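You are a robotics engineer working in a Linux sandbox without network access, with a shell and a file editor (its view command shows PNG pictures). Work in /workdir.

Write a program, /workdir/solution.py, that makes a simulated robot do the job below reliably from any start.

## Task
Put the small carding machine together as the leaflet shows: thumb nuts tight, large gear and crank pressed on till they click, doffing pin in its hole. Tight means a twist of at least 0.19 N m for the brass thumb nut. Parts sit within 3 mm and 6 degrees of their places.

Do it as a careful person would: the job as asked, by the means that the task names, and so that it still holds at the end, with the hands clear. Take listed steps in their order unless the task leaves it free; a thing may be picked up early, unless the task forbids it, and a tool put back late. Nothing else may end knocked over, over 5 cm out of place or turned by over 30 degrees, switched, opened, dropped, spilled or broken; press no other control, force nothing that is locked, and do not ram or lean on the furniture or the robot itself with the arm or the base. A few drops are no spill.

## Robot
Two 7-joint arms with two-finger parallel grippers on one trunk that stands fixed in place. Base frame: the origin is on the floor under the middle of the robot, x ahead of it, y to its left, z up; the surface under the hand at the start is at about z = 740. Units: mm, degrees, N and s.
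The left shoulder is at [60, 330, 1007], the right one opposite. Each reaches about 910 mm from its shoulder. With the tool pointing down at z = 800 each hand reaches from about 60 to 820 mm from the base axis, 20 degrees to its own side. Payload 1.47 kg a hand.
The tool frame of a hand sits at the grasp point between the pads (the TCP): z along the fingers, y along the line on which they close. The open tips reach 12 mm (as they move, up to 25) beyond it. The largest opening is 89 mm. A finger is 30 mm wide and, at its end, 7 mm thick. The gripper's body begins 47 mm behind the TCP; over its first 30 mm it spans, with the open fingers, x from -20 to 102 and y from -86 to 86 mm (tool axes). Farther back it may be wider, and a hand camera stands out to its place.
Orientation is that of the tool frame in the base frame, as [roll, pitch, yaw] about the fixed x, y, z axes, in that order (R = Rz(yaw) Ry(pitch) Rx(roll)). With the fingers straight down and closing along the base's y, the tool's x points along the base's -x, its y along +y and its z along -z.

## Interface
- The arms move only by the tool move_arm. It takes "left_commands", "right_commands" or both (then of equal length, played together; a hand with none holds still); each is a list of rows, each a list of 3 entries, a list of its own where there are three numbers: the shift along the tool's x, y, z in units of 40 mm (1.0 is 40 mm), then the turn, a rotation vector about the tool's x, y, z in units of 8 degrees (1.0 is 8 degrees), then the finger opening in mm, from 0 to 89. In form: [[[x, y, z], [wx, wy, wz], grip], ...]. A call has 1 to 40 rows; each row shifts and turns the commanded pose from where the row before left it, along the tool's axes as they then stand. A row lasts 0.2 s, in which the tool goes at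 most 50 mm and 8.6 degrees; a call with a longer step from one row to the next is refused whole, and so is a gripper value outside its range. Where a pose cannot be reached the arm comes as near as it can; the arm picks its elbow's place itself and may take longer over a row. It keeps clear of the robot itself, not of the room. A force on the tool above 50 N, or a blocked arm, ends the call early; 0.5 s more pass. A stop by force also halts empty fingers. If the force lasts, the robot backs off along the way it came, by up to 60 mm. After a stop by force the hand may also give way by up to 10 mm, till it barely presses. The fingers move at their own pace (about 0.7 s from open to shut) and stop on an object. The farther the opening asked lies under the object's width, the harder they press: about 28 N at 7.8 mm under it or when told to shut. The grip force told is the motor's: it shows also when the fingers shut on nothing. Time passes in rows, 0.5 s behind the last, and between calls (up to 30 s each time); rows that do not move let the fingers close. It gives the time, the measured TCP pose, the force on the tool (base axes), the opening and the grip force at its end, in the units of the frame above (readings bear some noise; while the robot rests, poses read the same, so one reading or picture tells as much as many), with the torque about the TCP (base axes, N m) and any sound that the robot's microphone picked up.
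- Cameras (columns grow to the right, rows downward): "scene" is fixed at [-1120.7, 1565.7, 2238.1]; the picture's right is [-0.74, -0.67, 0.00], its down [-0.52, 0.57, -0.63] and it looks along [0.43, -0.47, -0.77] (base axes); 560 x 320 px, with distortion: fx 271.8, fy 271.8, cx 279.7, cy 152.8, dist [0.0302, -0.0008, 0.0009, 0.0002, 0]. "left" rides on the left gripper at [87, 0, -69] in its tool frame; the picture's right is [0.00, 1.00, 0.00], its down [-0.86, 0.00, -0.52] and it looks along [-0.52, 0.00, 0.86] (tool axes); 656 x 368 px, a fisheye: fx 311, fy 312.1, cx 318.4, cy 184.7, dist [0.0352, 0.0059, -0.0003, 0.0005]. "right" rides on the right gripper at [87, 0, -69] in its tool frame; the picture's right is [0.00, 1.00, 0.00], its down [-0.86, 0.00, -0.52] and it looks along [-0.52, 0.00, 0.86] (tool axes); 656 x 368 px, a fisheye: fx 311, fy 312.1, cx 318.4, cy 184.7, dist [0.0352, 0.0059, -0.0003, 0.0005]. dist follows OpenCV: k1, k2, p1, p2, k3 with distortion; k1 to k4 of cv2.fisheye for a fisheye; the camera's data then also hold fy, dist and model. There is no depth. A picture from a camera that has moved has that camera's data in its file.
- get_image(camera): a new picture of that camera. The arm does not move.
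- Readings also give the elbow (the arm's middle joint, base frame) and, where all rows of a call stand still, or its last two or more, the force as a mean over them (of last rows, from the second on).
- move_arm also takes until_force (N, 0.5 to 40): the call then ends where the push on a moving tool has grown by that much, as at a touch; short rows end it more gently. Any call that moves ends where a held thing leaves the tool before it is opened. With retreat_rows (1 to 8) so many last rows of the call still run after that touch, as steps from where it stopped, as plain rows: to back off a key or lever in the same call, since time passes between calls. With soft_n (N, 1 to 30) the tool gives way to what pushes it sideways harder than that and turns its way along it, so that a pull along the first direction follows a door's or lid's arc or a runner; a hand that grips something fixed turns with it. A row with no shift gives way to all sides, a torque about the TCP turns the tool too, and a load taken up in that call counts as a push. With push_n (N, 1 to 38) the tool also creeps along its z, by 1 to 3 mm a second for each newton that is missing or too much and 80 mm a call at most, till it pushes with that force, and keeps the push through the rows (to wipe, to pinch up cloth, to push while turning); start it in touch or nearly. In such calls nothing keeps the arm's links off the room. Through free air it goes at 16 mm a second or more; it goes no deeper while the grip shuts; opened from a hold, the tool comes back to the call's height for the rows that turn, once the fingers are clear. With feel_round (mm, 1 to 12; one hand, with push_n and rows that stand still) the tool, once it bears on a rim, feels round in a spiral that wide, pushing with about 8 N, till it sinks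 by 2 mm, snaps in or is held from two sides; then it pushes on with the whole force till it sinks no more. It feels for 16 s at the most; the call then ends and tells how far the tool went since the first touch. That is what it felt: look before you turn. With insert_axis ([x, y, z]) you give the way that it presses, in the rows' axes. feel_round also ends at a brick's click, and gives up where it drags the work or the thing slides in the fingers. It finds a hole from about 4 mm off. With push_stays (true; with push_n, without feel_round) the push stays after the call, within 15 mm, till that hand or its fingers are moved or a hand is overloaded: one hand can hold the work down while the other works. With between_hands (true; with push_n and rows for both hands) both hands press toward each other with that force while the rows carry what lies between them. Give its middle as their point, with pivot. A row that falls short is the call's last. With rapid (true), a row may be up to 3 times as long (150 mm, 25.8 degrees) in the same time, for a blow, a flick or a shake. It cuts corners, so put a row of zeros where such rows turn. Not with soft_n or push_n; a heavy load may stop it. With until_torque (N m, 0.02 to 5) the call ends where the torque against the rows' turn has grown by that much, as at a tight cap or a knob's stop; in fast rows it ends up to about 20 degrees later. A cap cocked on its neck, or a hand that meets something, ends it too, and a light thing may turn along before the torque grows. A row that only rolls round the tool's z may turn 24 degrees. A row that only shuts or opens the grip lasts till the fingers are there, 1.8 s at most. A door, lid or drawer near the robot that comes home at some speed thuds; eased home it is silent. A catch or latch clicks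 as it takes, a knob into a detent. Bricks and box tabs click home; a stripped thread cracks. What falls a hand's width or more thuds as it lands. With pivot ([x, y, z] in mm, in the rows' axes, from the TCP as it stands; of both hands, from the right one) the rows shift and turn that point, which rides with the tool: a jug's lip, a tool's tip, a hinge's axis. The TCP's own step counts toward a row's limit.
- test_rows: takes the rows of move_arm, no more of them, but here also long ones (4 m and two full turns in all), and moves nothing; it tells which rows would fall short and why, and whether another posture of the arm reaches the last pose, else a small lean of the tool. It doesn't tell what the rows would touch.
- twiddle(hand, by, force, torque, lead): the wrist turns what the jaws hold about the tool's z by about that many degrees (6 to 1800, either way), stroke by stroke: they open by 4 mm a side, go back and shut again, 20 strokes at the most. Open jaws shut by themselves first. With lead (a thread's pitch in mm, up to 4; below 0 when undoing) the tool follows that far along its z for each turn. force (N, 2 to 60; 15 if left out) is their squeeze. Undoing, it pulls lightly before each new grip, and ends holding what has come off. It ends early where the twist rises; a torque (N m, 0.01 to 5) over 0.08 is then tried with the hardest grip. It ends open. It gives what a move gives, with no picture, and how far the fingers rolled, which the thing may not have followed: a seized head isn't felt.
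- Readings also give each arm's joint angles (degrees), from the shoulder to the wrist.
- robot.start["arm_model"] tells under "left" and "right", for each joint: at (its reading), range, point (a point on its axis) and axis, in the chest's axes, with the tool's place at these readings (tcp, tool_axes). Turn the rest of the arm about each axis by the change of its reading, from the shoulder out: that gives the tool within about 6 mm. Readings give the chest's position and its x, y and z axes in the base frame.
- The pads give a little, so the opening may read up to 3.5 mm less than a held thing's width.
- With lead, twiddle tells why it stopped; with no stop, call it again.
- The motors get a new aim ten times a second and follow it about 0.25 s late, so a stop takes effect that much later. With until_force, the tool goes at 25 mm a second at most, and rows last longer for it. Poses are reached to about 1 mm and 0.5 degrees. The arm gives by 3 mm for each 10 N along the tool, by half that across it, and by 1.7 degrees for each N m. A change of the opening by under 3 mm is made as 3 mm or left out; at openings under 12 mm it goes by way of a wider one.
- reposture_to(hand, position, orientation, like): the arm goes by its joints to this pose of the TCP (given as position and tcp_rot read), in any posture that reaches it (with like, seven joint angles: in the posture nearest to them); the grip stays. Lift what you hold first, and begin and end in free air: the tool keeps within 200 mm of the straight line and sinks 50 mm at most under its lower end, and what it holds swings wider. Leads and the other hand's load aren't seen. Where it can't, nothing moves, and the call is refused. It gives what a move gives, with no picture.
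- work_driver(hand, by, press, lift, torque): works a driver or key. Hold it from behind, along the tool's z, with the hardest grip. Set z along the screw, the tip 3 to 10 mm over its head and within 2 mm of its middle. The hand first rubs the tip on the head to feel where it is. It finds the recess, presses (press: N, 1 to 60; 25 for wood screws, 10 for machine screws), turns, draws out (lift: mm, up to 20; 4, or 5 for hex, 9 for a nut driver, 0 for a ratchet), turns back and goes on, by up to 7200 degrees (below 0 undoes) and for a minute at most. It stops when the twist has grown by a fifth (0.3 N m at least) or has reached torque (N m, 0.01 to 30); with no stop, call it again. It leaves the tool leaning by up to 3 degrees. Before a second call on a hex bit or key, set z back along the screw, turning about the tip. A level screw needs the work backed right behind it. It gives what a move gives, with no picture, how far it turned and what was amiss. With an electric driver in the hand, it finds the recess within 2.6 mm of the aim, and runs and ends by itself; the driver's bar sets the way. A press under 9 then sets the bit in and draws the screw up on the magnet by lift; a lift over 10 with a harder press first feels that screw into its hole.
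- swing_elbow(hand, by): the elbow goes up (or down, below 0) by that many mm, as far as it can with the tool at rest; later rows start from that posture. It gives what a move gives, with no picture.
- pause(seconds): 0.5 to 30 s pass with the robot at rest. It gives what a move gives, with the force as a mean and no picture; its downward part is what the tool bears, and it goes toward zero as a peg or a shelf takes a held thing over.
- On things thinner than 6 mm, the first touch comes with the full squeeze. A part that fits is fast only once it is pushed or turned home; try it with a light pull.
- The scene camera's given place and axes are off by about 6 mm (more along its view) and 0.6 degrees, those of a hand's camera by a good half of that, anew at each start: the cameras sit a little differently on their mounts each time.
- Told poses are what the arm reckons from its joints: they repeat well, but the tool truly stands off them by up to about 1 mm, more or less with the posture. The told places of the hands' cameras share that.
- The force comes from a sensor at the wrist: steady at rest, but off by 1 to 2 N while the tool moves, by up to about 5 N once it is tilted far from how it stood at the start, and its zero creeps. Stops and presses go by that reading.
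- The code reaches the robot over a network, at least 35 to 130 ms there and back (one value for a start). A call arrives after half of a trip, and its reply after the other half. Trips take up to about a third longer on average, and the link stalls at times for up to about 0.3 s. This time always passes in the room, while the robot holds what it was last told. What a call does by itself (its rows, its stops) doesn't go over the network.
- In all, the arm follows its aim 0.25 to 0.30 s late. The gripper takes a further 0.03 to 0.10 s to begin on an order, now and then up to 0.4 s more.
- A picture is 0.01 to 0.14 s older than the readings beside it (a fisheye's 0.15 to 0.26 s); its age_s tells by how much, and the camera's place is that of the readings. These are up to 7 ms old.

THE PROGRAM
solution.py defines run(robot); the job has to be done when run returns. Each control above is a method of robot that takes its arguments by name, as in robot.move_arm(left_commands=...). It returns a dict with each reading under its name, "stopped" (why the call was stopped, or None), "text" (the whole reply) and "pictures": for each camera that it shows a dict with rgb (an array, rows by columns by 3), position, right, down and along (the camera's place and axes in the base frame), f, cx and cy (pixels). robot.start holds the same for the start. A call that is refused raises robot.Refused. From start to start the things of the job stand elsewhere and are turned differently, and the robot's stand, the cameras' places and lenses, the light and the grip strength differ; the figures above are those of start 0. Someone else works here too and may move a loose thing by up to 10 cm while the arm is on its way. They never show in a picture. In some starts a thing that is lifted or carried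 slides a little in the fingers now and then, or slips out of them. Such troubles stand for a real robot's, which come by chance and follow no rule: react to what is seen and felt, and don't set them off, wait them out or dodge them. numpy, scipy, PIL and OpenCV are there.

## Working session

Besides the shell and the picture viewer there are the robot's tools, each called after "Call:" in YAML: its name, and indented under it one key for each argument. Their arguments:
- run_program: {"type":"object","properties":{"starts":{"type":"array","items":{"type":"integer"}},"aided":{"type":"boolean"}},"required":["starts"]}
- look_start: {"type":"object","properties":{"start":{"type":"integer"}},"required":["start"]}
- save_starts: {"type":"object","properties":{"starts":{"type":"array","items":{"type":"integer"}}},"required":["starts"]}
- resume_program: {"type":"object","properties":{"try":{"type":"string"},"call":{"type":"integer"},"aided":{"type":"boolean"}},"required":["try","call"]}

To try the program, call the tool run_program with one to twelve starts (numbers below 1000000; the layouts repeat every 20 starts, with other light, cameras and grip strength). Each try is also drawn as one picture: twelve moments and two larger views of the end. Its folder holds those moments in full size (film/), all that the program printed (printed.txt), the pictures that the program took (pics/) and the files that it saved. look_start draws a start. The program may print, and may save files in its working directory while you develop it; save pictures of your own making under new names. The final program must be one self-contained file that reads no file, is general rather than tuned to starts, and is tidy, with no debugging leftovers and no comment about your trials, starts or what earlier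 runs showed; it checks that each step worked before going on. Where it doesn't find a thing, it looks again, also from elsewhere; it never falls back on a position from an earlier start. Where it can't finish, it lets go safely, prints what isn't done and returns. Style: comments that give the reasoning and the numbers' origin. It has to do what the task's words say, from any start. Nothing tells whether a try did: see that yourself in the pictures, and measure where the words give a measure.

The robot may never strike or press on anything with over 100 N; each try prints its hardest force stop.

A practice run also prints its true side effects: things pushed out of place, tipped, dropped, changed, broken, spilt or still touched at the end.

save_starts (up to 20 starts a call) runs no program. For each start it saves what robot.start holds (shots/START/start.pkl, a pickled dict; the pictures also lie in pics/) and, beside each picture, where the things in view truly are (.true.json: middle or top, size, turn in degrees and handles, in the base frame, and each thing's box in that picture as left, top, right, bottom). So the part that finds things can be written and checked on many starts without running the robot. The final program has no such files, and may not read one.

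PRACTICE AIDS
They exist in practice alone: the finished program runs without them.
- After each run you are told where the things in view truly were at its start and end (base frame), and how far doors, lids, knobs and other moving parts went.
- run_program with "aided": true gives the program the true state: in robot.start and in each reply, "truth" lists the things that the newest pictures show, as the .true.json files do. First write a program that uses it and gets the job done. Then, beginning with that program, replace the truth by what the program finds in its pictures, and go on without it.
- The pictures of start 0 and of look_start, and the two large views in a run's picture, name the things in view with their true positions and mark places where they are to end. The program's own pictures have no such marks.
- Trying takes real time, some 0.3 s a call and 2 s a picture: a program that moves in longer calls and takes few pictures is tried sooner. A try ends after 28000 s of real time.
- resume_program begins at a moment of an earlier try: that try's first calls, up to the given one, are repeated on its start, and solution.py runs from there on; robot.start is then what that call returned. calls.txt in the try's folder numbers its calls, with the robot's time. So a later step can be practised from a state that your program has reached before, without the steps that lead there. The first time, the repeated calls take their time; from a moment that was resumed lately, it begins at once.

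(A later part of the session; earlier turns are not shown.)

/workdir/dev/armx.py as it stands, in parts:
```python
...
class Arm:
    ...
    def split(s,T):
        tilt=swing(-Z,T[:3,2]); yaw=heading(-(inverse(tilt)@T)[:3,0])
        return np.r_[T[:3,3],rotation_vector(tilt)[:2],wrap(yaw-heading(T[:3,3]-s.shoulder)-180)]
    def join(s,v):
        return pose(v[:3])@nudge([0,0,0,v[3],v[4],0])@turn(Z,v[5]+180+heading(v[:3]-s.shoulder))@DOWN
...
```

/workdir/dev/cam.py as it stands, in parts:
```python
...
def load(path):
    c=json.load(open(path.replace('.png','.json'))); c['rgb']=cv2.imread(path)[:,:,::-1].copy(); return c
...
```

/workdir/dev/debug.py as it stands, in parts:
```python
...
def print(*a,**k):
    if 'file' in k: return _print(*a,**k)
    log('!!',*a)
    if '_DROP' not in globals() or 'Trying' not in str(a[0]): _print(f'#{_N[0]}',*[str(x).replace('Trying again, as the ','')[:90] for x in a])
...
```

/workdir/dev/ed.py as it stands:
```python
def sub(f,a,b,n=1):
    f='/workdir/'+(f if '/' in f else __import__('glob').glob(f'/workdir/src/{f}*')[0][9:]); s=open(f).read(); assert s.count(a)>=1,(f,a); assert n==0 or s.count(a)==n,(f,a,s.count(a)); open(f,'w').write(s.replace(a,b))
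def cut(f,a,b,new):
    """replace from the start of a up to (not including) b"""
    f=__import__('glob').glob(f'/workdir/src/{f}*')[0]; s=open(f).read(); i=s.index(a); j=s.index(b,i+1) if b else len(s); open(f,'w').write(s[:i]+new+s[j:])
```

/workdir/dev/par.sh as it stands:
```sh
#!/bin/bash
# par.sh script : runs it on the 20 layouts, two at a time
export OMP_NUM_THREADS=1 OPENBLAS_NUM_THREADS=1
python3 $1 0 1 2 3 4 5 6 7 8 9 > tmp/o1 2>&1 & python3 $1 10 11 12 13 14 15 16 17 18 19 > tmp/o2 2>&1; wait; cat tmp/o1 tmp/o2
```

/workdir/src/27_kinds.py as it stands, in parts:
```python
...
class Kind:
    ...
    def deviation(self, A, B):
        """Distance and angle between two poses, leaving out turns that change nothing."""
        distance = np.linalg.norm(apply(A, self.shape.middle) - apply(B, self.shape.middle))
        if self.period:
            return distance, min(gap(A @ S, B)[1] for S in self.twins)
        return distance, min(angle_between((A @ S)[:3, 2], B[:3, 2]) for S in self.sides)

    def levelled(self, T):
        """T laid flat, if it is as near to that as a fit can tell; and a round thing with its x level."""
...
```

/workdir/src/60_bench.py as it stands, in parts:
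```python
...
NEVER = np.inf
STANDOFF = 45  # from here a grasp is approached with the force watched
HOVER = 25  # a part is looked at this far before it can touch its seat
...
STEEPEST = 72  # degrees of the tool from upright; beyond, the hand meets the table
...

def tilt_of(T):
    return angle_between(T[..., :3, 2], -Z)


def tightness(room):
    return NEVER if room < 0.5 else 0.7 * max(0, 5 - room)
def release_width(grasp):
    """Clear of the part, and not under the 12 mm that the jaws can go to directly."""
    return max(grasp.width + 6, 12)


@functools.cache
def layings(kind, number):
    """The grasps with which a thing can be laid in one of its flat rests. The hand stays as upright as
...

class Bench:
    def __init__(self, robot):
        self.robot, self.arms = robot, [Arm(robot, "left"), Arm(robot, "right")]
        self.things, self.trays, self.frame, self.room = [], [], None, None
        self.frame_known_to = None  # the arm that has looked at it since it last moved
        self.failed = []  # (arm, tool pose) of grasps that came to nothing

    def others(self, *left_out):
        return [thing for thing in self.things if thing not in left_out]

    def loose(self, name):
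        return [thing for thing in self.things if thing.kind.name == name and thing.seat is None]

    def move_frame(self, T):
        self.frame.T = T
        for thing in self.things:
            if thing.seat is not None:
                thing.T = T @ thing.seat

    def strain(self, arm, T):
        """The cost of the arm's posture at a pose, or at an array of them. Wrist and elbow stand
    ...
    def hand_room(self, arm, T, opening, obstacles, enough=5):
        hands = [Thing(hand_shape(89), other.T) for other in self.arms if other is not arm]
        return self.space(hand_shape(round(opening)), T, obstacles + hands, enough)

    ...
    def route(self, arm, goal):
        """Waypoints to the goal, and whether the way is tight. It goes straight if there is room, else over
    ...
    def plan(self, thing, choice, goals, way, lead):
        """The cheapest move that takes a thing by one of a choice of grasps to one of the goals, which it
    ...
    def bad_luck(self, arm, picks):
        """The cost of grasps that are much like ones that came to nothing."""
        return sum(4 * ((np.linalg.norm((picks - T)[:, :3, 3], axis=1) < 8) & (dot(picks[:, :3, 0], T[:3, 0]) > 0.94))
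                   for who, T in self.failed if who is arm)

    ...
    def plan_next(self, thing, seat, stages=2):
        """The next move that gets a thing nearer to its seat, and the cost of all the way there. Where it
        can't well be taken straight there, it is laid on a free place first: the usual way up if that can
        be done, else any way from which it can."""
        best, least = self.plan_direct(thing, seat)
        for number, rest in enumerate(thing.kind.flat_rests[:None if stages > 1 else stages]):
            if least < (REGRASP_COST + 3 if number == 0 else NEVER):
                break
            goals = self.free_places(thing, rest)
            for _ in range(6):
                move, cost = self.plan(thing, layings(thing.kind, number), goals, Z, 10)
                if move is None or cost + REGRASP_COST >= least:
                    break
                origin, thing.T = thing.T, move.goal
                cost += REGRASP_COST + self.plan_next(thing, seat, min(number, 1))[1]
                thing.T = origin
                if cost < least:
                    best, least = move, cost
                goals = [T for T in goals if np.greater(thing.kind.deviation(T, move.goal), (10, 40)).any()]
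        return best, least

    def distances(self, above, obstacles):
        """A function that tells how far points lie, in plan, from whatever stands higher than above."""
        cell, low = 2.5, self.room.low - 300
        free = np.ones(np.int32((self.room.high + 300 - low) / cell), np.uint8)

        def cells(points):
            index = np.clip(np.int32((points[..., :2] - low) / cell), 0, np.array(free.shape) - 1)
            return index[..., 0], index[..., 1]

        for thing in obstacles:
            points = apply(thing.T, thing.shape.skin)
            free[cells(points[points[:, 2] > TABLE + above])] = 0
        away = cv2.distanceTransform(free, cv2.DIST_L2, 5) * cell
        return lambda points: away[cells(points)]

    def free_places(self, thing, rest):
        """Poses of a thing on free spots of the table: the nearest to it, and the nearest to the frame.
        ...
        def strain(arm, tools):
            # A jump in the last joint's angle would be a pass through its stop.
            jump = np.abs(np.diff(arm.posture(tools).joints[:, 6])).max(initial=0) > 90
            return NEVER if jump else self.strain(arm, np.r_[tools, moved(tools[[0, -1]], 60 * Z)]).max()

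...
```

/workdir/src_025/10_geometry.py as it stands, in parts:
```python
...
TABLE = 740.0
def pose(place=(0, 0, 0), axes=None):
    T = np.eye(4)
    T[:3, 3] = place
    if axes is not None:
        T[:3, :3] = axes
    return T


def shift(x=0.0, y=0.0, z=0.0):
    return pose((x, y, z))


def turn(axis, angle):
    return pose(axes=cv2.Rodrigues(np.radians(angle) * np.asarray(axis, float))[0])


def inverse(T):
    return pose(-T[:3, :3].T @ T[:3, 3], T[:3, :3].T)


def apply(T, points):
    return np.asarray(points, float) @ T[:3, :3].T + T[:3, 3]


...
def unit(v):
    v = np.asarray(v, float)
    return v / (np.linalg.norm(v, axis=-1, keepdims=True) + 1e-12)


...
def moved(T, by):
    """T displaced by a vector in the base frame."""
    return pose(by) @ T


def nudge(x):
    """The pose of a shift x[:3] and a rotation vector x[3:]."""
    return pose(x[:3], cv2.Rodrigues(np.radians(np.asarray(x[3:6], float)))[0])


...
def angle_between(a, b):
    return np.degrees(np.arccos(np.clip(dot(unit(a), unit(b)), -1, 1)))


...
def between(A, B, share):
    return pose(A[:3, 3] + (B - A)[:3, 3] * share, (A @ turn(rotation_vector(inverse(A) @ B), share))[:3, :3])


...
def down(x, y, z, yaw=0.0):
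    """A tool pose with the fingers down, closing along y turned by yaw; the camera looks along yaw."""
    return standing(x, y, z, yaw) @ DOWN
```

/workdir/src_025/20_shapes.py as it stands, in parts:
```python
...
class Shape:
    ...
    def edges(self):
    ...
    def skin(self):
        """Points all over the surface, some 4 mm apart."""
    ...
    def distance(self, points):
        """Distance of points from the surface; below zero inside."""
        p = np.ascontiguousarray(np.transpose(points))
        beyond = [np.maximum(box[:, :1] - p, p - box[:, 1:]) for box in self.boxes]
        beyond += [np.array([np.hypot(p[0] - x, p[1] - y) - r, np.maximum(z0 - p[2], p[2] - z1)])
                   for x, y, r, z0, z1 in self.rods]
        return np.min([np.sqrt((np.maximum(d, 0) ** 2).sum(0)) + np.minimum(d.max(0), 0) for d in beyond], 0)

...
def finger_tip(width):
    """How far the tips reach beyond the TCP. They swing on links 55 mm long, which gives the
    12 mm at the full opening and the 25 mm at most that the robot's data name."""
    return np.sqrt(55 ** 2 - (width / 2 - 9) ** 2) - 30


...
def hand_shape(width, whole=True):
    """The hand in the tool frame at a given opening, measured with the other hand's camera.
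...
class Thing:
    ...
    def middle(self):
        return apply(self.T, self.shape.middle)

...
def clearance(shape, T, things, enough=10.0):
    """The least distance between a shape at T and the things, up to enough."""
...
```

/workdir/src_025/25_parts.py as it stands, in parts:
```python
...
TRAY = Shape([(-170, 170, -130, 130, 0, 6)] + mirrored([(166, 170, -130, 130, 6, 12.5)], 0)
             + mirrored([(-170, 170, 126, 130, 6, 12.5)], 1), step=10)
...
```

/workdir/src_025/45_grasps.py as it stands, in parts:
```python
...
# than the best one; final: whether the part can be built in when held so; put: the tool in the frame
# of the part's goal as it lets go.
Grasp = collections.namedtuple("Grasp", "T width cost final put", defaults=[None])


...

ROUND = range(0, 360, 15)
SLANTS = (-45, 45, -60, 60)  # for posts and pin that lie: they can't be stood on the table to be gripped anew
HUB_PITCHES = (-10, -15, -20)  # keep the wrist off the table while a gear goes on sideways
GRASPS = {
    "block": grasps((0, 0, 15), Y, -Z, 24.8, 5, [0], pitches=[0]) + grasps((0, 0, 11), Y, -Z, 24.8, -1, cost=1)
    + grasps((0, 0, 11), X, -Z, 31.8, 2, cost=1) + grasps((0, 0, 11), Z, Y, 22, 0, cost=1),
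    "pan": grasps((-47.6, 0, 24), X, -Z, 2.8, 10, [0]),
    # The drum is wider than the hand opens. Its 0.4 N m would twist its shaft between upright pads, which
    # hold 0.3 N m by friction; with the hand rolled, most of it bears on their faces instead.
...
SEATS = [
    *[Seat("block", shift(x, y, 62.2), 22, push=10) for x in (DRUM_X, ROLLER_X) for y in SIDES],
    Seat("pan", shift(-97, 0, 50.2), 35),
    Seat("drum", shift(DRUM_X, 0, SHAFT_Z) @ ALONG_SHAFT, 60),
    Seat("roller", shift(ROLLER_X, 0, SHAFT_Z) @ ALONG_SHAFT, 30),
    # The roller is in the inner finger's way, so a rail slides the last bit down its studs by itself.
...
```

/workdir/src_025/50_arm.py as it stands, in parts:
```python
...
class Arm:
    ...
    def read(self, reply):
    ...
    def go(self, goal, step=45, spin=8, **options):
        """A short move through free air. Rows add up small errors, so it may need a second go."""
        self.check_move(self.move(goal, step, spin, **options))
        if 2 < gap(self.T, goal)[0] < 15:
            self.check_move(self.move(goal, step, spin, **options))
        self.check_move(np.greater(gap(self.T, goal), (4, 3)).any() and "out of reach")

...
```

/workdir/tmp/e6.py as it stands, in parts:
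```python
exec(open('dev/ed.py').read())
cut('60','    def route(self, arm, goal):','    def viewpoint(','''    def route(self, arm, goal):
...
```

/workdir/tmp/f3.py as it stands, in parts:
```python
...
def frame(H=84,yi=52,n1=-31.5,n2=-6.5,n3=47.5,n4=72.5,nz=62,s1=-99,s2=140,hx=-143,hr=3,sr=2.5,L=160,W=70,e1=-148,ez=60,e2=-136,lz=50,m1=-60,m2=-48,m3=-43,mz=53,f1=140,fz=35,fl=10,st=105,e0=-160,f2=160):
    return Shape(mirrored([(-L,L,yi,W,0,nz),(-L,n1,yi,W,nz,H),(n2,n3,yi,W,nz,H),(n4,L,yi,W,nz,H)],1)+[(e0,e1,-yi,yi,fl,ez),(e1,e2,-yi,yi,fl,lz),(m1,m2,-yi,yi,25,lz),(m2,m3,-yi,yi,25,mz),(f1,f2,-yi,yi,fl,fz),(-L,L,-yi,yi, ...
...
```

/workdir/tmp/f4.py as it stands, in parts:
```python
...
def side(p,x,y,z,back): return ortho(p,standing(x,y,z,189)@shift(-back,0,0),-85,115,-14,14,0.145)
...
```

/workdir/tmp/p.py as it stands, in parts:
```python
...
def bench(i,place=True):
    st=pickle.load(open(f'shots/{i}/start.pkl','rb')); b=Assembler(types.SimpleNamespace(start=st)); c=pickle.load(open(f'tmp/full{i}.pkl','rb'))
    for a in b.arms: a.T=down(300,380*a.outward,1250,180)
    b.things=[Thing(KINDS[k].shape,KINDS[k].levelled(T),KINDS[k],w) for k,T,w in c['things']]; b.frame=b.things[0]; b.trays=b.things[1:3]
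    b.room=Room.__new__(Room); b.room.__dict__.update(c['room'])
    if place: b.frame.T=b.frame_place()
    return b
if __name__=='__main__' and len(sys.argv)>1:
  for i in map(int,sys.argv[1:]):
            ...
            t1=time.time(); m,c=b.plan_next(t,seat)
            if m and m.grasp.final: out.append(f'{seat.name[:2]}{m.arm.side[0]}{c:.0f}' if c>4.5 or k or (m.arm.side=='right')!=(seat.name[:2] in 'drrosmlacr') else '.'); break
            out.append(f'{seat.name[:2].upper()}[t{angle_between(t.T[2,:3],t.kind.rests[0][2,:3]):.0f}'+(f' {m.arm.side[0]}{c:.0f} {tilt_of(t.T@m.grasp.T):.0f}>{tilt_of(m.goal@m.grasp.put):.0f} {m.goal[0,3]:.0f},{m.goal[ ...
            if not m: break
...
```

```bash
cd /workdir; cat > tmp/drops.py <<'E'
# random resting poses of dropped parts -> tmp/drops{i}.pkl
import sys; A=sys.argv[1:]; sys.argv=sys.argv[:1]
exec(open('tmp/p.py').read().split("if __name__")[0])
def pen(k,T,near):
    P=apply(T,k.pts); d=P[:,2].min()-TABLE+(-4 if k.name in('drum','roller') and abs(T[2,2])<.1 and 0 else 0)
    lo,hi=P.min(0)-2,P.max(0)+2
    for o,S in near:
        Q=S[((S>lo)&(S<hi)).all(1)]
        if len(Q): d=min(d,k.shape.distance(apply(inverse(T),Q)).min(),o.shape.distance(apply(inverse(o.T),P)).min())
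    return d
def fall(k,T,others,rng):
    com=dict(pin=(0,0,75),crank=(25,0,12),pan=(-12,0,7),brush=(0,0,17),drum=(0,0,0),roller=(0,0,0),nut=(0,0,11)).get(k.name,(0,0,5) if 'gear' in k.name else k.shape.middle)
    near=[(o,S[np.linalg.norm(S[:,:2]-T[:2,3],axis=1)<k.shape.radius+130]) for o in others for S in [apply(o.T,o.shape.skin)]]; near=[n for n in near if len(n[1])]
    while (d:=pen(k,T,near))>0.3: T=moved(T,-Z*min(max(d*.8,.2),2))
    for n in range(900):
        s=rng.choice([.3,1,3]); c=apply(T,com); w=rng.normal(size=3)*s*57/k.shape.radius*(1,1,.3); v=np.r_[rng.normal(size=2)*s*.6,0]
        v[2]=-.12*np.linalg.norm(v)-.02*s*rng.random()-s*rng.random()**3
        U=pose(c+v)@nudge(np.r_[0,0,0,w])@pose(-c)@T
        if pen(k,U,near)>-0.2: T=U
    return T
for i in map(int,A):
    b=bench(i); rng=np.random.default_rng(i); out=[]
    for n,seat in enumerate(SEATS):
        t=b.loose(seat.name)[0]; k=t.kind; k.pts=k.shape.skin[::1+len(k.shape.skin)//500]
        G=b.frame.T@seat.T
        for _ in range(1 if k.count>1 else 2):
            p=t.middle+(apply(G,k.shape.middle)+b.frame.T[:3,:3]@seat.way*50-t.middle)*rng.random()**.7+rng.normal(size=3)*15
            R=between(t.T,G,rng.random()); R=pose((0,0,0),R[:3,:3])
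            R=pose((0,0,0),Rotation.random(random_state=rng.integers(1e9)).as_matrix()) if k.shape.radius<45 or rng.random()<.2 else nudge(np.r_[0,0,0,rng.normal(size=3)*15])@R
            T=moved(R,np.r_[p[:2],TABLE+150+k.shape.radius]-apply(R,k.shape.middle))
            out.append((n,k.levelled(fall(k,T,b.others(t),rng))))
        t.seat=seat.T; b.move_frame(b.frame.T)
    pickle.dump(out,open(f'tmp/drops{i}.pkl','wb')); print(i,flush=True)
E
time dev/par.sh tmp/drops.py | tr '\n' ' '
```

```text
0 1 2 3 4 5 6 7 8 9 10 11 12 13 14 15 16 17 18 19 
real	4m31.297s
user	8m54.236s
sys	0m0.398s
```

```bash
cd /workdir; cat > tmp/m.py <<'E'
# planner on random dropped poses
import sys; A=sys.argv[1:]; sys.argv=sys.argv[:1]
exec(open('tmp/p.py').read().split("if __name__")[0])
ONLY=os.environ.get('K','').split(); PARK=lambda a:down(300,380*a.outward,1250,180)
def chain(b,t,seat):
    out=[]
    for _ in range(5):
        m,c=b.plan_next(t,seat)
        if not m and hasattr(b,'plan_drag'):
            d=b.plan_drag(t)
            if d: out.append('drag'); t.T=moved(t.T,d[-1]); continue
        if not m: return out+['NONE']
        out.append(f'{m.arm.side[0]}{c:.0f}'); a=m.arm; a.grip=m.opening; a.width=m.opening
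        try:
            b.route(a,t.T@m.grasp.T@shift(0,0,-STANDOFF))
            a.T=moved(t.T@m.grasp.T,35*Z); a.held,a.hold,a.width=t,inverse(m.grasp.T),m.grasp.width
            b.route(a,moved(m.goal@m.grasp.put,b.frame.T[:3,:3]@seat.way*(seat.lead-seat.stop+HOVER) if m.grasp.final else 35*Z))
        except Trouble: return out+['NOWAY'+('held' if a.held else '')]
        finally: a.held=None; a.T=PARK(a); a.width=89
        if m.grasp.final: return out
        t.T=m.goal
    return out+['LOOP']
def cases(i):
    b=bench(i); D=pickle.load(open(f'tmp/drops{i}.pkl','rb'))
    for n,seat in enumerate(SEATS):
        t=b.loose(seat.name)[0]
        for j,(m,T) in enumerate(D):
            if m==n: t.T=T; yield b,j,t,seat
        t.seat=seat.T; b.move_frame(b.frame.T)
if __name__=='__main__':
  for i in map(int,A):
    for b,j,t,seat in cases(i):
        if ONLY and seat.name[:2] not in ONLY: continue
        if os.environ.get('F') and f'{i}/{j} ' not in open(os.environ['F']).read(): continue
        T=t.T; f=apply(inverse(b.frame.T),t.middle); t1=time.time(); near=min(b.others(t),key=lambda o:clearance(t.shape,t.T,[o],30)+5*(o.shape is TRAY))
        d=f'{i}/{j} {seat.name.replace(" ","")} at {t.middle.round().astype(int)} f {f.round().astype(int)} up {T[2,:3].round(2)} {near.kind.name} {clearance(t.shape,t.T,[near],30):.0f}'
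        r=chain(b,t,seat); print('BAD' if r[-1][:2] in('NO','LO') else 'ok',' '.join(d.split()),r,f'{time.time()-t1:.0f}s',flush=True)
E
(time dev/par.sh tmp/m.py > tmp/m1.txt) 2>&1 | grep real; awk '{n[$3]++; if($1=="BAD")b[$3]++} END{for(k in n)printf "%s %d/%d; ",k,b[k],n[k]}' tmp/m1.txt
```

```text
Still running in the background as job /tmp/bash_jobs.1000/5a6d83c6cfc7 (pid 10365).
```

```bash
cd /workdir; sleep 420; cat tmp/o1 tmp/o2 | awk '{n[$3]++; if($1=="BAD")b[$3]++} END{for(k in n)printf "%s %d/%d; ",k,b[k],n[k]}'; echo; cat tmp/o1 tmp/o2 | grep -v '^ok' | cut -c5-125 | sort -k2,2 -s | head -90
```

```text
pan 9/26; largegear 7/26; drum 0/26; nut 23/52; block 21/53; smallgear 0/26; rail 4/26; roller 2/26; pin 12/24; crank 0/24; brush 8/24; post 17/24; 
2/0 block at [493 184 751] f [-36 101 11] up [-0. -0. -1.] tray 6 ['NONE'] 2s
2/1 block at [581 169 751] f [53 93 11] up [ 0. 0. -1.] frame 4 ['NONE'] 2s
2/3 block at [493 179 752] f [-36 96 12] up [ 0. 1. -0.] frame 7 ['NONE'] 4s
3/0 block at [379 230 757] f [-51 175 17] up [-0. -0. -1.] nut 1 ['NONE'] 4s
3/2 block at [430 30 764] f [-17 -29 24] up [ 1. 0. -0.] frame -0 ['NONE'] 3s
3/3 block at [442 164 756] f [ 6 103 16] up [ 1. -0. -0.] tray 9 ['NONE'] 4s
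4/0 block at [574 -88 759] f [ 56 -23 19] up [-0. 0. -1.] frame -0 ['NONE'] 18s
4/1 block at [585 33 751] f [57 99 11] up [ 0. -0. 1.] frame 11 ['NONE'] 3s
4/3 block at [546 34 751] f [18 96 11] up [-0. 0. 1.] frame 7 ['NONE'] 3s
5/3 block at [459 263 751] f [-78 127 11] up [-0. 0. -1.] tray 3 ['NONE'] 7s
10/2 block at [481 45 761] f [-14 -25 21] up [-0. 1. -0.] frame -0 ['NONE'] 4s
11/2 block at [501 48 759] f [ 16 -12 19] up [-0. 0. -1.] frame -0 ['NONE'] 15s
12/1 block at [551 74 758] f [ 1 94 18] up [ 0.55 0. -0.83] rack 1 ['NONE'] 2s
12/2 block at [463 -29 761] f [-87 -9 21] up [-0. 1. -0.] frame -0 ['NONE'] 4s
12/3 block at [504 70 759] f [-46 90 19] up [ 0.24 0.89 -0.39] frame 0 ['NONE'] 2s
14/1 block at [485 145 752] f [ 0 85 12] up [-0. 1. 0.] frame 3 ['NONE'] 3s
14/3 block at [461 150 751] f [-24 90 11] up [-0. -0. 1.] frame 4 ['NONE'] 3s
15/0 block at [537 62 759] f [52 2 19] up [ 0. -0. -1.] frame -0 ['NONE'] 2s
16/1 block at [590 79 752] f [30 99 12] up [0. 1. 0.] tray 6 ['NONE'] 3s
16/2 block at [540 -42 759] f [-20 -22 19] up [ 0. -0. 1.] frame -0 ['NONE'] 3s
16/3 block at [541 87 756] f [-19 107 16] up [-1. 0. -0.] tray 0 ['NONE'] 3s
0/24 brush at [564 161 754] f [ 74 101 14] up [ 0.11 -0. 0.99] frame 1 ['NONE'] 2s
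0/25 brush at [577 285 762] f [ 87 225 22] up [ 0.81 -0. -0.59] tray -0 ['NONE'] 1s
2/25 brush at [644 82 820] f [124 13 80] up [0.37 0.65 0.66] frame -0 ['NONE'] 3s
4/24 brush at [594 48 753] f [ 64 114 13] up [-0.09 -0. 1. ] rack 3 ['NONE'] 2s
13/24 brush at [578 110 754] f [ 68 100 14] up [-0.16 0. 0.99] rack 1 ['NONE'] 1s
13/25 brush at [608 148 762] f [ 98 138 22] up [0.96 0.07 0.25] frame 1 ['l21', 'NOWAYheld'] 1s
14/24 brush at [526 199 764] f [ 41 139 24] up [ 0.88 -0.07 0.46] tray -0 ['NONE'] 1s
16/25 brush at [624 85 754] f [ 64 105 14] up [-0.11 -0. 0.99] tray -0 ['NONE'] 2s
4/18 largegear at [ 508 -195 754] f [ -1 -135 14] up [-0. 0. 1.] frame 5 ['r1', 'NOWAYheld'] 2s
5/19 largegear at [ 399 -123 754] f [-104 -263 14] up [ 0. 0. -1.] tray 7 ['NONE'] 0s
11/18 largegear at [446 -80 754] f [ -39 -140 14] up [-0. -0. 1.] frame 10 ['r1', 'NOWAYheld'] 1s
12/18 largegear at [ 504 -352 760] f [ -46 -332 20] up [ 0. -0. -1.] tray -0 ['NONE'] 0s
13/18 largegear at [ 495 -151 754] f [ -15 -161 14] up [ 0. -0. -1.] frame 30 ['NONE'] 0s
13/19 largegear at [ 477 -134 754] f [ -33 -144 14] up [-0. -0. 1.] frame 14 ['r1', 'NOWAYheld'] 2s
15/18 largegear at [ 421 -166 760] f [ -64 -226 20] up [-0. 0. -1.] tray -0 ['NONE'] 0s
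0/15 nut at [494 96 835] f [ 4 36 95] up [ 0. 0.96 -0.29] drum -0 ['NONE'] 6s
1/12 nut at [408 175 806] f [-124 24 66] up [-0. 1. -0.] pan -0 ['NONE'] 8s
1/14 nut at [417 367 759] f [-133 217 19] up [-0. 1. -0.] nut 1 ['l24', 'NOWAY'] 6s
1/15 nut at [594 122 878] f [ 65 -12 138] up [-0. 0.78 0.63] drum 0 ['l4', 'NOWAYheld'] 1s
2/15 nut at [603 -25 751] f [ 92 -97 11] up [0. 0.78 0.62] frame 12 ['NONE'] 6s
3/13 nut at [529 169 751] f [ 93 101 11] up [0. 0.78 0.63] tray 6 ['NONE'] 6s
3/15 nut at [570 67 761] f [125 -4 21] up [ 0. 1. -0.] frame -0 ['NONE'] 6s
4/12 nut at [331 -37 749] f [-190 7 9] up [ 0. 0. -1.] frame 17 ['NONE'] 40s
4/15 nut at [540 46 749] f [ 11 108 9] up [ 0. -0. 1.] tray 8 ['NONE'] 19s
5/14 nut at [410 268 749] f [-126 127 9] up [ 0. 0. -1.] tray 4 ['NONE'] 3s
5/15 nut at [532 162 835] f [ 4 32 95] up [ 0. 0.95 -0.32] drum 0 ['NONE'] 6s
10/13 nut at [515 283 759] f [ 20 213 19] up [0. 1. 0.] tray -0 ['l32', 'l19', 'NOWAYheld'] 36s
10/15 nut at [441 252 759] f [-54 182 19] up [-0. 1. -0.] tray -0 ['NONE'] 4s
11/15 nut at [602 95 761] f [117 35 21] up [ 0. 1. -0.] frame -0 ['NONE'] 3s
12/12 nut at [422 -49 804] f [-128 -29 64] up [0. 0.77 0.64] pan 0 ['NONE'] 18s
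12/13 nut at [676 71 749] f [126 91 9] up [ 0. -0. -1.] tray 0 ['NONE'] 2s
12/15 nut at [569 72 753] f [19 92 13] up [ 0. 1. -0.] tray 2 ['NONE'] 3s
13/15 nut at [624 4 760] f [114 -6 20] up [0. 0.78 0.63] frame -0 ['NONE'] 17s
14/13 nut at [508 211 755] f [ 23 151 15] up [-0. 0. -1.] tray -0 ['NONE'] 5s
14/15 nut at [606 30 758] f [121 -30 18] up [ 0. 0. -1.] frame -0 ['NONE'] 6s
15/14 nut at [346 208 753] f [-139 148 13] up [-0. 1. -0.] tray 14 ['l23', 'NOWAY'] 6s
15/15 nut at [659 35 749] f [174 -25 9] up [ 0. -0. -1.] frame 2 ['NONE'] 2s
16/15 nut at [596 71 749] f [36 91 9] up [ 0. 0. -1.] frame 8 ['NONE'] 4s
0/4 pan at [535 169 820] f [ 45 109 80] up [ 0.53 -0.45 0.72] block 1 ['NONE'] 1s
1/4 pan at [469 169 817] f [-63 23 77] up [ 0.08 -0.25 -0.96] frame -0 ['NONE'] 0s
3/5 pan at [490 210 772] f [ 58 146 32] up [ 0.02 -0.08 1. ] rack 2 ['NONE'] 1s
11/4 pan at [441 184 793] f [-44 124 53] up [0.86 0. 0.52] frame 0 ['NONE'] 0s
11/5 pan at [460 182 795] f [-25 122 55] up [ 0.92 0.06 -0.4 ] block -0 ['NONE'] 0s
14/4 pan at [525 173 799] f [ 40 113 59] up [0.94 0.05 0.34] block -0 ['NONE'] 0s
14/5 pan at [444 80 810] f [-41 20 70] up [-0.67 -0.15 -0.73] frame -0 ['NONE'] 0s
15/5 pan at [586 265 752] f [101 205 12] up [-0.31 0.04 -0.95] tray -0 ['NONE'] 0s
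16/4 pan at [614 63 844] f [ 54 83 104] up [ 0.12 -0.02 0.99] block -0 ['NONE'] 1s
0/26 pin at [399 180 754] f [-91 120 14] up [-0. 0.99 -0.1 ] frame 1 ['NONE'] 3s
0/27 pin at [398 158 747] f [-92 98 7] up [0. 1. 0.07] frame 7 ['NONE'] 2s
1/26 pin at [414 252 747] f [-125 102 7] up [-0. 1. 0.07] tray 0 ['NONE'] 1s
3/26 pin at [333 152 746] f [-104 101 6] up [-0. 1. 0.07] frame 7 ['NONE'] 2s
4/26 pin at [522 113 755] f [-14 172 15] up [-0. 0.99 0.12] tray -0 ['NONE'] 8s
10/27 pin at [355 171 787] f [-140 101 47] up [ 0. 0.71 -0.7 ] frame 0 ['NONE'] 16s
11/26 pin at [451 218 747] f [-34 158 7] up [-0. 1. 0.06] tray 5 ['NONE'] 2s
11/27 pin at [393 160 747] f [-92 100 7] up [0. 1. 0.07] frame 8 ['NONE'] 2s
12/26 pin at [538 103 757] f [-12 123 17] up [0. 0.99 0.14] frame 1 ['NONE'] 11s
13/27 pin at [401 116 747] f [-109 106 7] up [-0. 1. 0.07] tray 10 ['NONE'] 3s
14/26 pin at [399 172 752] f [-86 112 12] up [-0. 1. -0.07] frame 2 ['NONE'] 2s
16/26 pin at [511 76 746] f [-49 96 6] up [0. 1. 0.07] tray 1 ['NONE'] 2s
0/22 post at [493 72 829] f [ 3 12 89] up [ 0. 1. -0.09] roller -0 ['NONE'] 9s
0/23 post at [526 234 753] f [ 36 174 13] up [-0. 1. 0.] tray -0 ['NONE'] 3s
1/22 post at [579 74 843] f [ 55 -62 103] up [-0. 1. -0.] rail -0 ['NONE'] 5s
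1/23 post at [615 236 747] f [ 76 103 7] up [-0. 1. 0.] frame 2 ['NONE'] 1s
2/22 post at [553 179 747] f [ 24 101 7] up [-0. 1. -0.] frame 1 ['NONE'] 2s
3/22 post at [449 37 832] f [ 2 -23 92] up [0. 0.97 0.25] roller -0 ['NONE'] 14s
3/23 post at [466 167 747] f [ 31 105 7] up [-0. 1. -0.] rack 8 ['NONE'] 2s
4/22 post at [529 117 753] f [ -6 177 13] up [0. 1. 0.] rack 1 ['NONE'] 4s
4/23 post at [528 87 756] f [ -5 147 16] up [0. 0.99 0.15] rack 2 ['NONE'] 8s
10/23 post at [541 189 747] f [ 46 119 7] up [ 0. 1. -0.] frame 15 ['NONE'] 2s
```

```bash
cd /workdir; sed -n 1,58p src/20_shapes.py; sed -n 20,117p src/10_geometry.py | grep -vE '^\s*$' | head -90
```

```text
# ----------------------------------------------------------------------------
# Shapes: unions of boxes and of rods along z. They give the edges that are
# matched in pictures, tell what hides what, and keep the hands off things.
# ----------------------------------------------------------------------------

class Shape:
    def __init__(self, boxes=(), rods=(), holes=(), lines=(), step=2.5):
        """boxes: (x0, x1, y0, y1, z0, z1); rods: (x, y, radius, z0, z1); holes: (x, y, radius, z) of
        their mouths; lines: bare edges, as boxes with one length; step: between the points on edges."""
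        self.boxes = np.sort(np.array(boxes, float).reshape(-1, 3, 2), axis=2)
        self.rods = np.array(rods, float).reshape(-1, 5)
        self.holes = np.array(holes, float).reshape(-1, 4)
        self.lines = np.sort(np.array(lines, float).reshape(-1, 3, 2), axis=2)
        self.step = step
        around = [[(x - r, x + r), (y - r, y + r), (z0, z1)] for x, y, r, z0, z1 in self.rods]
        self.bounds = np.concatenate([self.boxes, self.lines, np.array(around).reshape(-1, 3, 2)])
        self.low, self.high = self.bounds[..., 0].min(0), self.bounds[..., 1].max(0)
        self.middle = (self.low + self.high) / 2
        self.radius = np.linalg.norm(self.high - self.low) / 2
        self.corners = np.array([c for bound in self.bounds for c in itertools.product(*bound)])

    def _along(self, a, b):
        n = max(2, int(np.linalg.norm(np.subtract(b, a)) / self.step + 0.37))
        return np.asarray(a, float) + (np.arange(n)[:, None] + 0.5) / n * np.subtract(b, a)

    def _ring(self, x, y, r, z):
        n = max(12, int(2 * np.pi * r / self.step))
        t = np.arange(n) * 2 * np.pi / n
        out = np.stack([np.cos(t), np.sin(t), 0 * t], 1)
        return out * r + (x, y, z), out

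    def edges(self):
        found = []

        def add_if_creased(points, u, v):
            # At a crease, one or three of the four quadrants round the edge are solid.
            solid = sum(self.distance(points + 0.2 * (i * u + j * v)) < 0 for i in (-1, 1) for j in (-1, 1))
            found.append(np.hstack([points, np.cross(u, v) + 0 * points])[solid % 2 == 1])

        for box in self.boxes:
            for k in range(3):
                u, v = (k + 1) % 3, (k + 2) % 3
                for at_u, at_v in itertools.product(box[u], box[v]):
                    ends = np.zeros((2, 3))
                    ends[:, k], ends[:, u], ends[:, v] = box[k], at_u, at_v
                    add_if_creased(self._along(*ends), np.eye(3)[u], np.eye(3)[v])
        for x, y, r, z0, z1 in self.rods:
            for z in (z0, z1):
                add_if_creased(*self._ring(x, y, r, z), Z)
        for hole in self.holes:
            points, out = self._ring(*hole)
            found.append(np.hstack([points, np.cross(Z, out)]))
        for a, b in self.lines.transpose(0, 2, 1):
            points = self._along(a, b)
            found.append(np.hstack([points, unit(b - a) + 0 * points]))
        return np.concatenate(found)

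def pose(place=(0, 0, 0), axes=None):
    T = np.eye(4)
    T[:3, 3] = place
    if axes is not None:
        T[:3, :3] = axes
    return T
def shift(x=0.0, y=0.0, z=0.0):
    return pose((x, y, z))
def turn(axis, angle):
    return pose(axes=cv2.Rodrigues(np.radians(angle) * np.asarray(axis, float))[0])
def inverse(T):
    return pose(-T[:3, :3].T @ T[:3, 3], T[:3, :3].T)
def apply(T, points):
    return np.asarray(points, float) @ T[:3, :3].T + T[:3, 3]
def apply_each(poses, points):
    return points @ poses[:, :3, :3].transpose(0, 2, 1) + poses[:, None, :3, 3]
def unit(v):
    v = np.asarray(v, float)
    return v / (np.linalg.norm(v, axis=-1, keepdims=True) + 1e-12)
def dot(a, b):
    return (a * b).sum(-1)
def moved(T, by):
    """T displaced by a vector in the base frame."""
    return pose(by) @ T
def nudge(x):
    """The pose of a shift x[:3] and a rotation vector x[3:]."""
    return pose(x[:3], cv2.Rodrigues(np.radians(np.asarray(x[3:6], float)))[0])
def rotation_vector(T):
    return Rotation.from_matrix(T[:3, :3]).as_rotvec(degrees=True)
def gap(A, B):
    """Distance and angle between two poses."""
    return np.linalg.norm(A[:3, 3] - B[:3, 3]), np.linalg.norm(rotation_vector(inverse(A) @ B))
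def angle_between(a, b):
    return np.degrees(np.arccos(np.clip(dot(unit(a), unit(b)), -1, 1)))
def angle_about(axis, a, b):
    """The turn about axis that takes a to b."""
    return np.degrees(np.arctan2(dot(np.cross(a, b), axis), dot(a, b) - dot(a, axis) * dot(b, axis)))
def between(A, B, share):
    return pose(A[:3, 3] + (B - A)[:3, 3] * share, (A @ turn(rotation_vector(inverse(A) @ B), share))[:3, :3])
def heading(v):
    return np.degrees(np.arctan2(v[..., 1], v[..., 0]))
def wrap(angle):
    return (angle + 180) % 360 - 180
def swing(a, b):
    """The smallest turn that takes direction a to direction b."""
    axis = np.cross(a, b)
    if np.linalg.norm(axis) < 1e-9:
        axis = np.cross(a, X if abs(unit(a)[0]) < 0.9 else Y)
    return turn(unit(axis), angle_between(a, b))
def standing(x, y, z, yaw=0.0):
    return shift(x, y, z) @ turn(Z, yaw)
DOWN = turn(Y, 180)
def down(x, y, z, yaw=0.0):
    """A tool pose with the fingers down, closing along y turned by yaw; the camera looks along yaw."""
    return standing(x, y, z, yaw) @ DOWN
```

```bash
cd /workdir; cat > tmp/e7.py <<'E'
exec(open('dev/ed.py').read())
sub('45','''ROUND = range(0, 360, 15)
''','''def pinches(thing):
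    """All ways to get the pads round some piece of a thing as it lies, the best first. Where they meet it
    askew, it turns itself square as they close; but it must not still be getting wider at their edges."""
    skin = thing.shape.skin[::1 + len(thing.shape.skin) // 1500]
    cells = np.unique(np.round((skin - thing.shape.middle) / 20), axis=0, return_inverse=True)[1].ravel()
    axes = inverse(thing.T) @ np.array([down(0, 0, 0, yaw) @ turn(X, roll) @ turn(Y, pitch) for yaw in ROUND[:12]
                                        for roll in (0, -15, 15, -30, 30, -50, 50) for pitch in range(-60, 61, 15)])
    found = []
    for centre in [thing.shape.middle] + [skin[cells == cell].mean(0) for cell in set(cells)]:
        near = skin[np.linalg.norm(skin - centre, axis=1) < 45] - centre
        x, y, z = np.moveaxis(near @ axes[:, :3, :3], -1, 0)
        for depth in 1, 5, 10:
            pads, inner = ((np.abs(x) < 15 - edge) & (np.abs(y) < 25) & (z < depth - edge) for edge in (0, 3))
            ends = np.array([[np.where(within, side * y, -99).max(1) for side in (-1, 1)] for within in (pads, inner)])
            for k in np.flatnonzero(((ends[0] - ends[1]).max(0) < 1) & (ends[0].sum(0) > 2)):
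                low, high = ends[0, :, k]
                T = pose(centre, axes[k, :3, :3]) @ shift(0, (high - low) / 2, depth - finger_tip(high + low))
                cost = np.linalg.norm(centre - thing.shape.middle) / 15 + (high + low) / 10 - depth / 5
                found += [Grasp(T @ turn(Z, spin), high + low, cost + tilt_of(thing.T @ T) / 30, False, give=0.45)
                          for spin in (0, 180)]
    return sorted(found, key=lambda grasp: grasp.cost)


ROUND = range(0, 360, 15)
''')
sub('45','''# of the part's goal as it lets go.
Grasp = collections.namedtuple("Grasp", "T width cost final put", defaults=[None])
''','''# of the part's goal as it lets go; give: the share of the width that may go as the part turns square.
Grasp = collections.namedtuple("Grasp", "T width cost final put give", defaults=(None, 0))


def tilt_of(T):
    return angle_between(T[..., :3, 2], -Z)
''')
sub('60','''def tilt_of(T):
    return angle_between(T[..., :3, 2], -Z)


''','')
cut('60','@functools.cache\ndef layings','class Bench','''def layings(kind, rest, choice):
    """Those of a choice of grasps with which a thing can be laid in a rest. The hand stays as upright as
    the thing's lean allows, and where a finger would touch the table first, the thing falls the last bit."""
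    found = []
    for grasp in choice:
        options = rest @ np.array(kind.twins) @ grasp.T
        T = options[np.argmin(tilt_of(options).round())]
        on_rim = not kind.period and rest is not kind.flat_rests[0]
        lean = np.clip(tilt_of(T) - 30, 0, 0 if on_rim else kind.lean)
        T = pose(T[:3, 3], turn(unit(np.cross(T[:3, 2], -Z)), lean)[:3, :3] @ T[:3, :3]) if lean else T
        if tilt_of(T) < STEEPEST:
            lowest = apply(T @ inverse(grasp.T), kind.shape.skin)[:, 2].min()
            fall = max(lowest + 2 - apply(T, hand_shape(round(release_width(grasp))).corners)[:, 2].min(), 0)
            if fall < 14:
                found.append(grasp._replace(cost=grasp.cost + tilt_of(T) / 30 + lean / 15 + fall / 4,
                                            final=False, put=inverse(rest) @ moved(T, (fall - lowest) * Z)))
    return found


@functools.cache
def usual_layings(kind, number):
    return layings(kind, kind.flat_rests[number], GRASPS[kind.name])


''')
sub('60','layings(thing.kind, number), goals','usual_layings(thing.kind, number), goals')
sub('60','''    def distances(self, above, obstacles):''','''    def plan_rescue(self, thing):
        """Where the usual grasps lead nowhere, any pinch will do to bring the thing into the open: best the
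        usual way up, at worst as it lies."""
        def has_room(grasp):
            return any(self.hand_room(arm, thing.T @ grasp.T, grasp.width + 6, self.things, 1) > 0.5
                       and self.bad_luck(arm, (thing.T @ grasp.T)[None]) == 0 for arm in self.arms)

        kind, choice = thing.kind, pinches(thing)
        tools = thing.T @ np.array([grasp.T for grasp in choice]).reshape(-1, 4, 4)
        reached = np.minimum(*(self.strain(arm, tools) for arm in self.arms)) < NEVER
        choice = list(itertools.islice(filter(has_room, itertools.compress(choice, reached)), 100))
        attitude = pose(axes=thing.T[:3, :3])
        for rest in *kind.flat_rests, moved(attitude, -Z * apply(attitude, kind.shape.skin)[:, 2].min()):
            goals = [T for T in self.free_places(thing, rest) if kind.deviation(T, thing.T)[0] > 40]
            move, _ = self.plan(thing, layings(kind, rest, choice), goals, Z, 10)
            if move:
                return move
        return None

    def distances(self, above, obstacles):''')
E
python3 tmp/e7.py; cat tmp/o1 tmp/o2 | wc -l; cat /tmp/bash_jobs.1000/5a6d83c6cfc7/rc
```

```text
385cat: /tmp/bash_jobs.1000/5a6d83c6cfc7/rc: No such file or directory
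```

```bash
cd /workdir; cat tmp/o1 tmp/o2 | wc -l; cat tmp/o1 tmp/o2 > tmp/m1.txt; kill -- -$(cat /tmp/bash_jobs.1000/5a6d83c6cfc7/pid); sleep 1; grep '^BAD' tmp/m1.txt > tmp/bad1.txt; wc -l tmp/bad1.txt; python3 - <<'E'
s=open('/workdir/tmp/m.py').read()
s=s.replace("""        if not m and hasattr(b,'plan_drag'):""","""        if not m: m=b.plan_rescue(t); c=-1
        if not m and hasattr(b,'plan_drag'):""")
s=s.replace("f'{i}/{j} ' not in","f' {i}/{j} ' not in")
open('/workdir/tmp/m.py','w').write(s)
E
export OMP_NUM_THREADS=1; (F=tmp/bad1.txt timeout 500 python3 tmp/m.py 2 4 > tmp/o1 2>&1 & F=tmp/bad1.txt timeout 500 python3 tmp/m.py 12 14 > tmp/o2 2>&1; wait); cat tmp/o1 tmp/o2 | cut -c1-150
```

```text
548
163 tmp/bad1.txt
ok 2/0 block at [493 184 751] f [-36 101 11] up [-0. -0. -1.] tray 6 ['l-1', 'l29', 'r19', 'r0'] 193s
ok 2/1 block at [581 169 751] f [53 93 11] up [ 0. 0. -1.] frame 4 ['l-1', 'l29', 'l19', 'l0'] 191s
BAD 12/1 block at [551 74 758] f [ 1 94 18] up [ 0.55 0. -0.83] rack 1 ['NONE'] 314s
```

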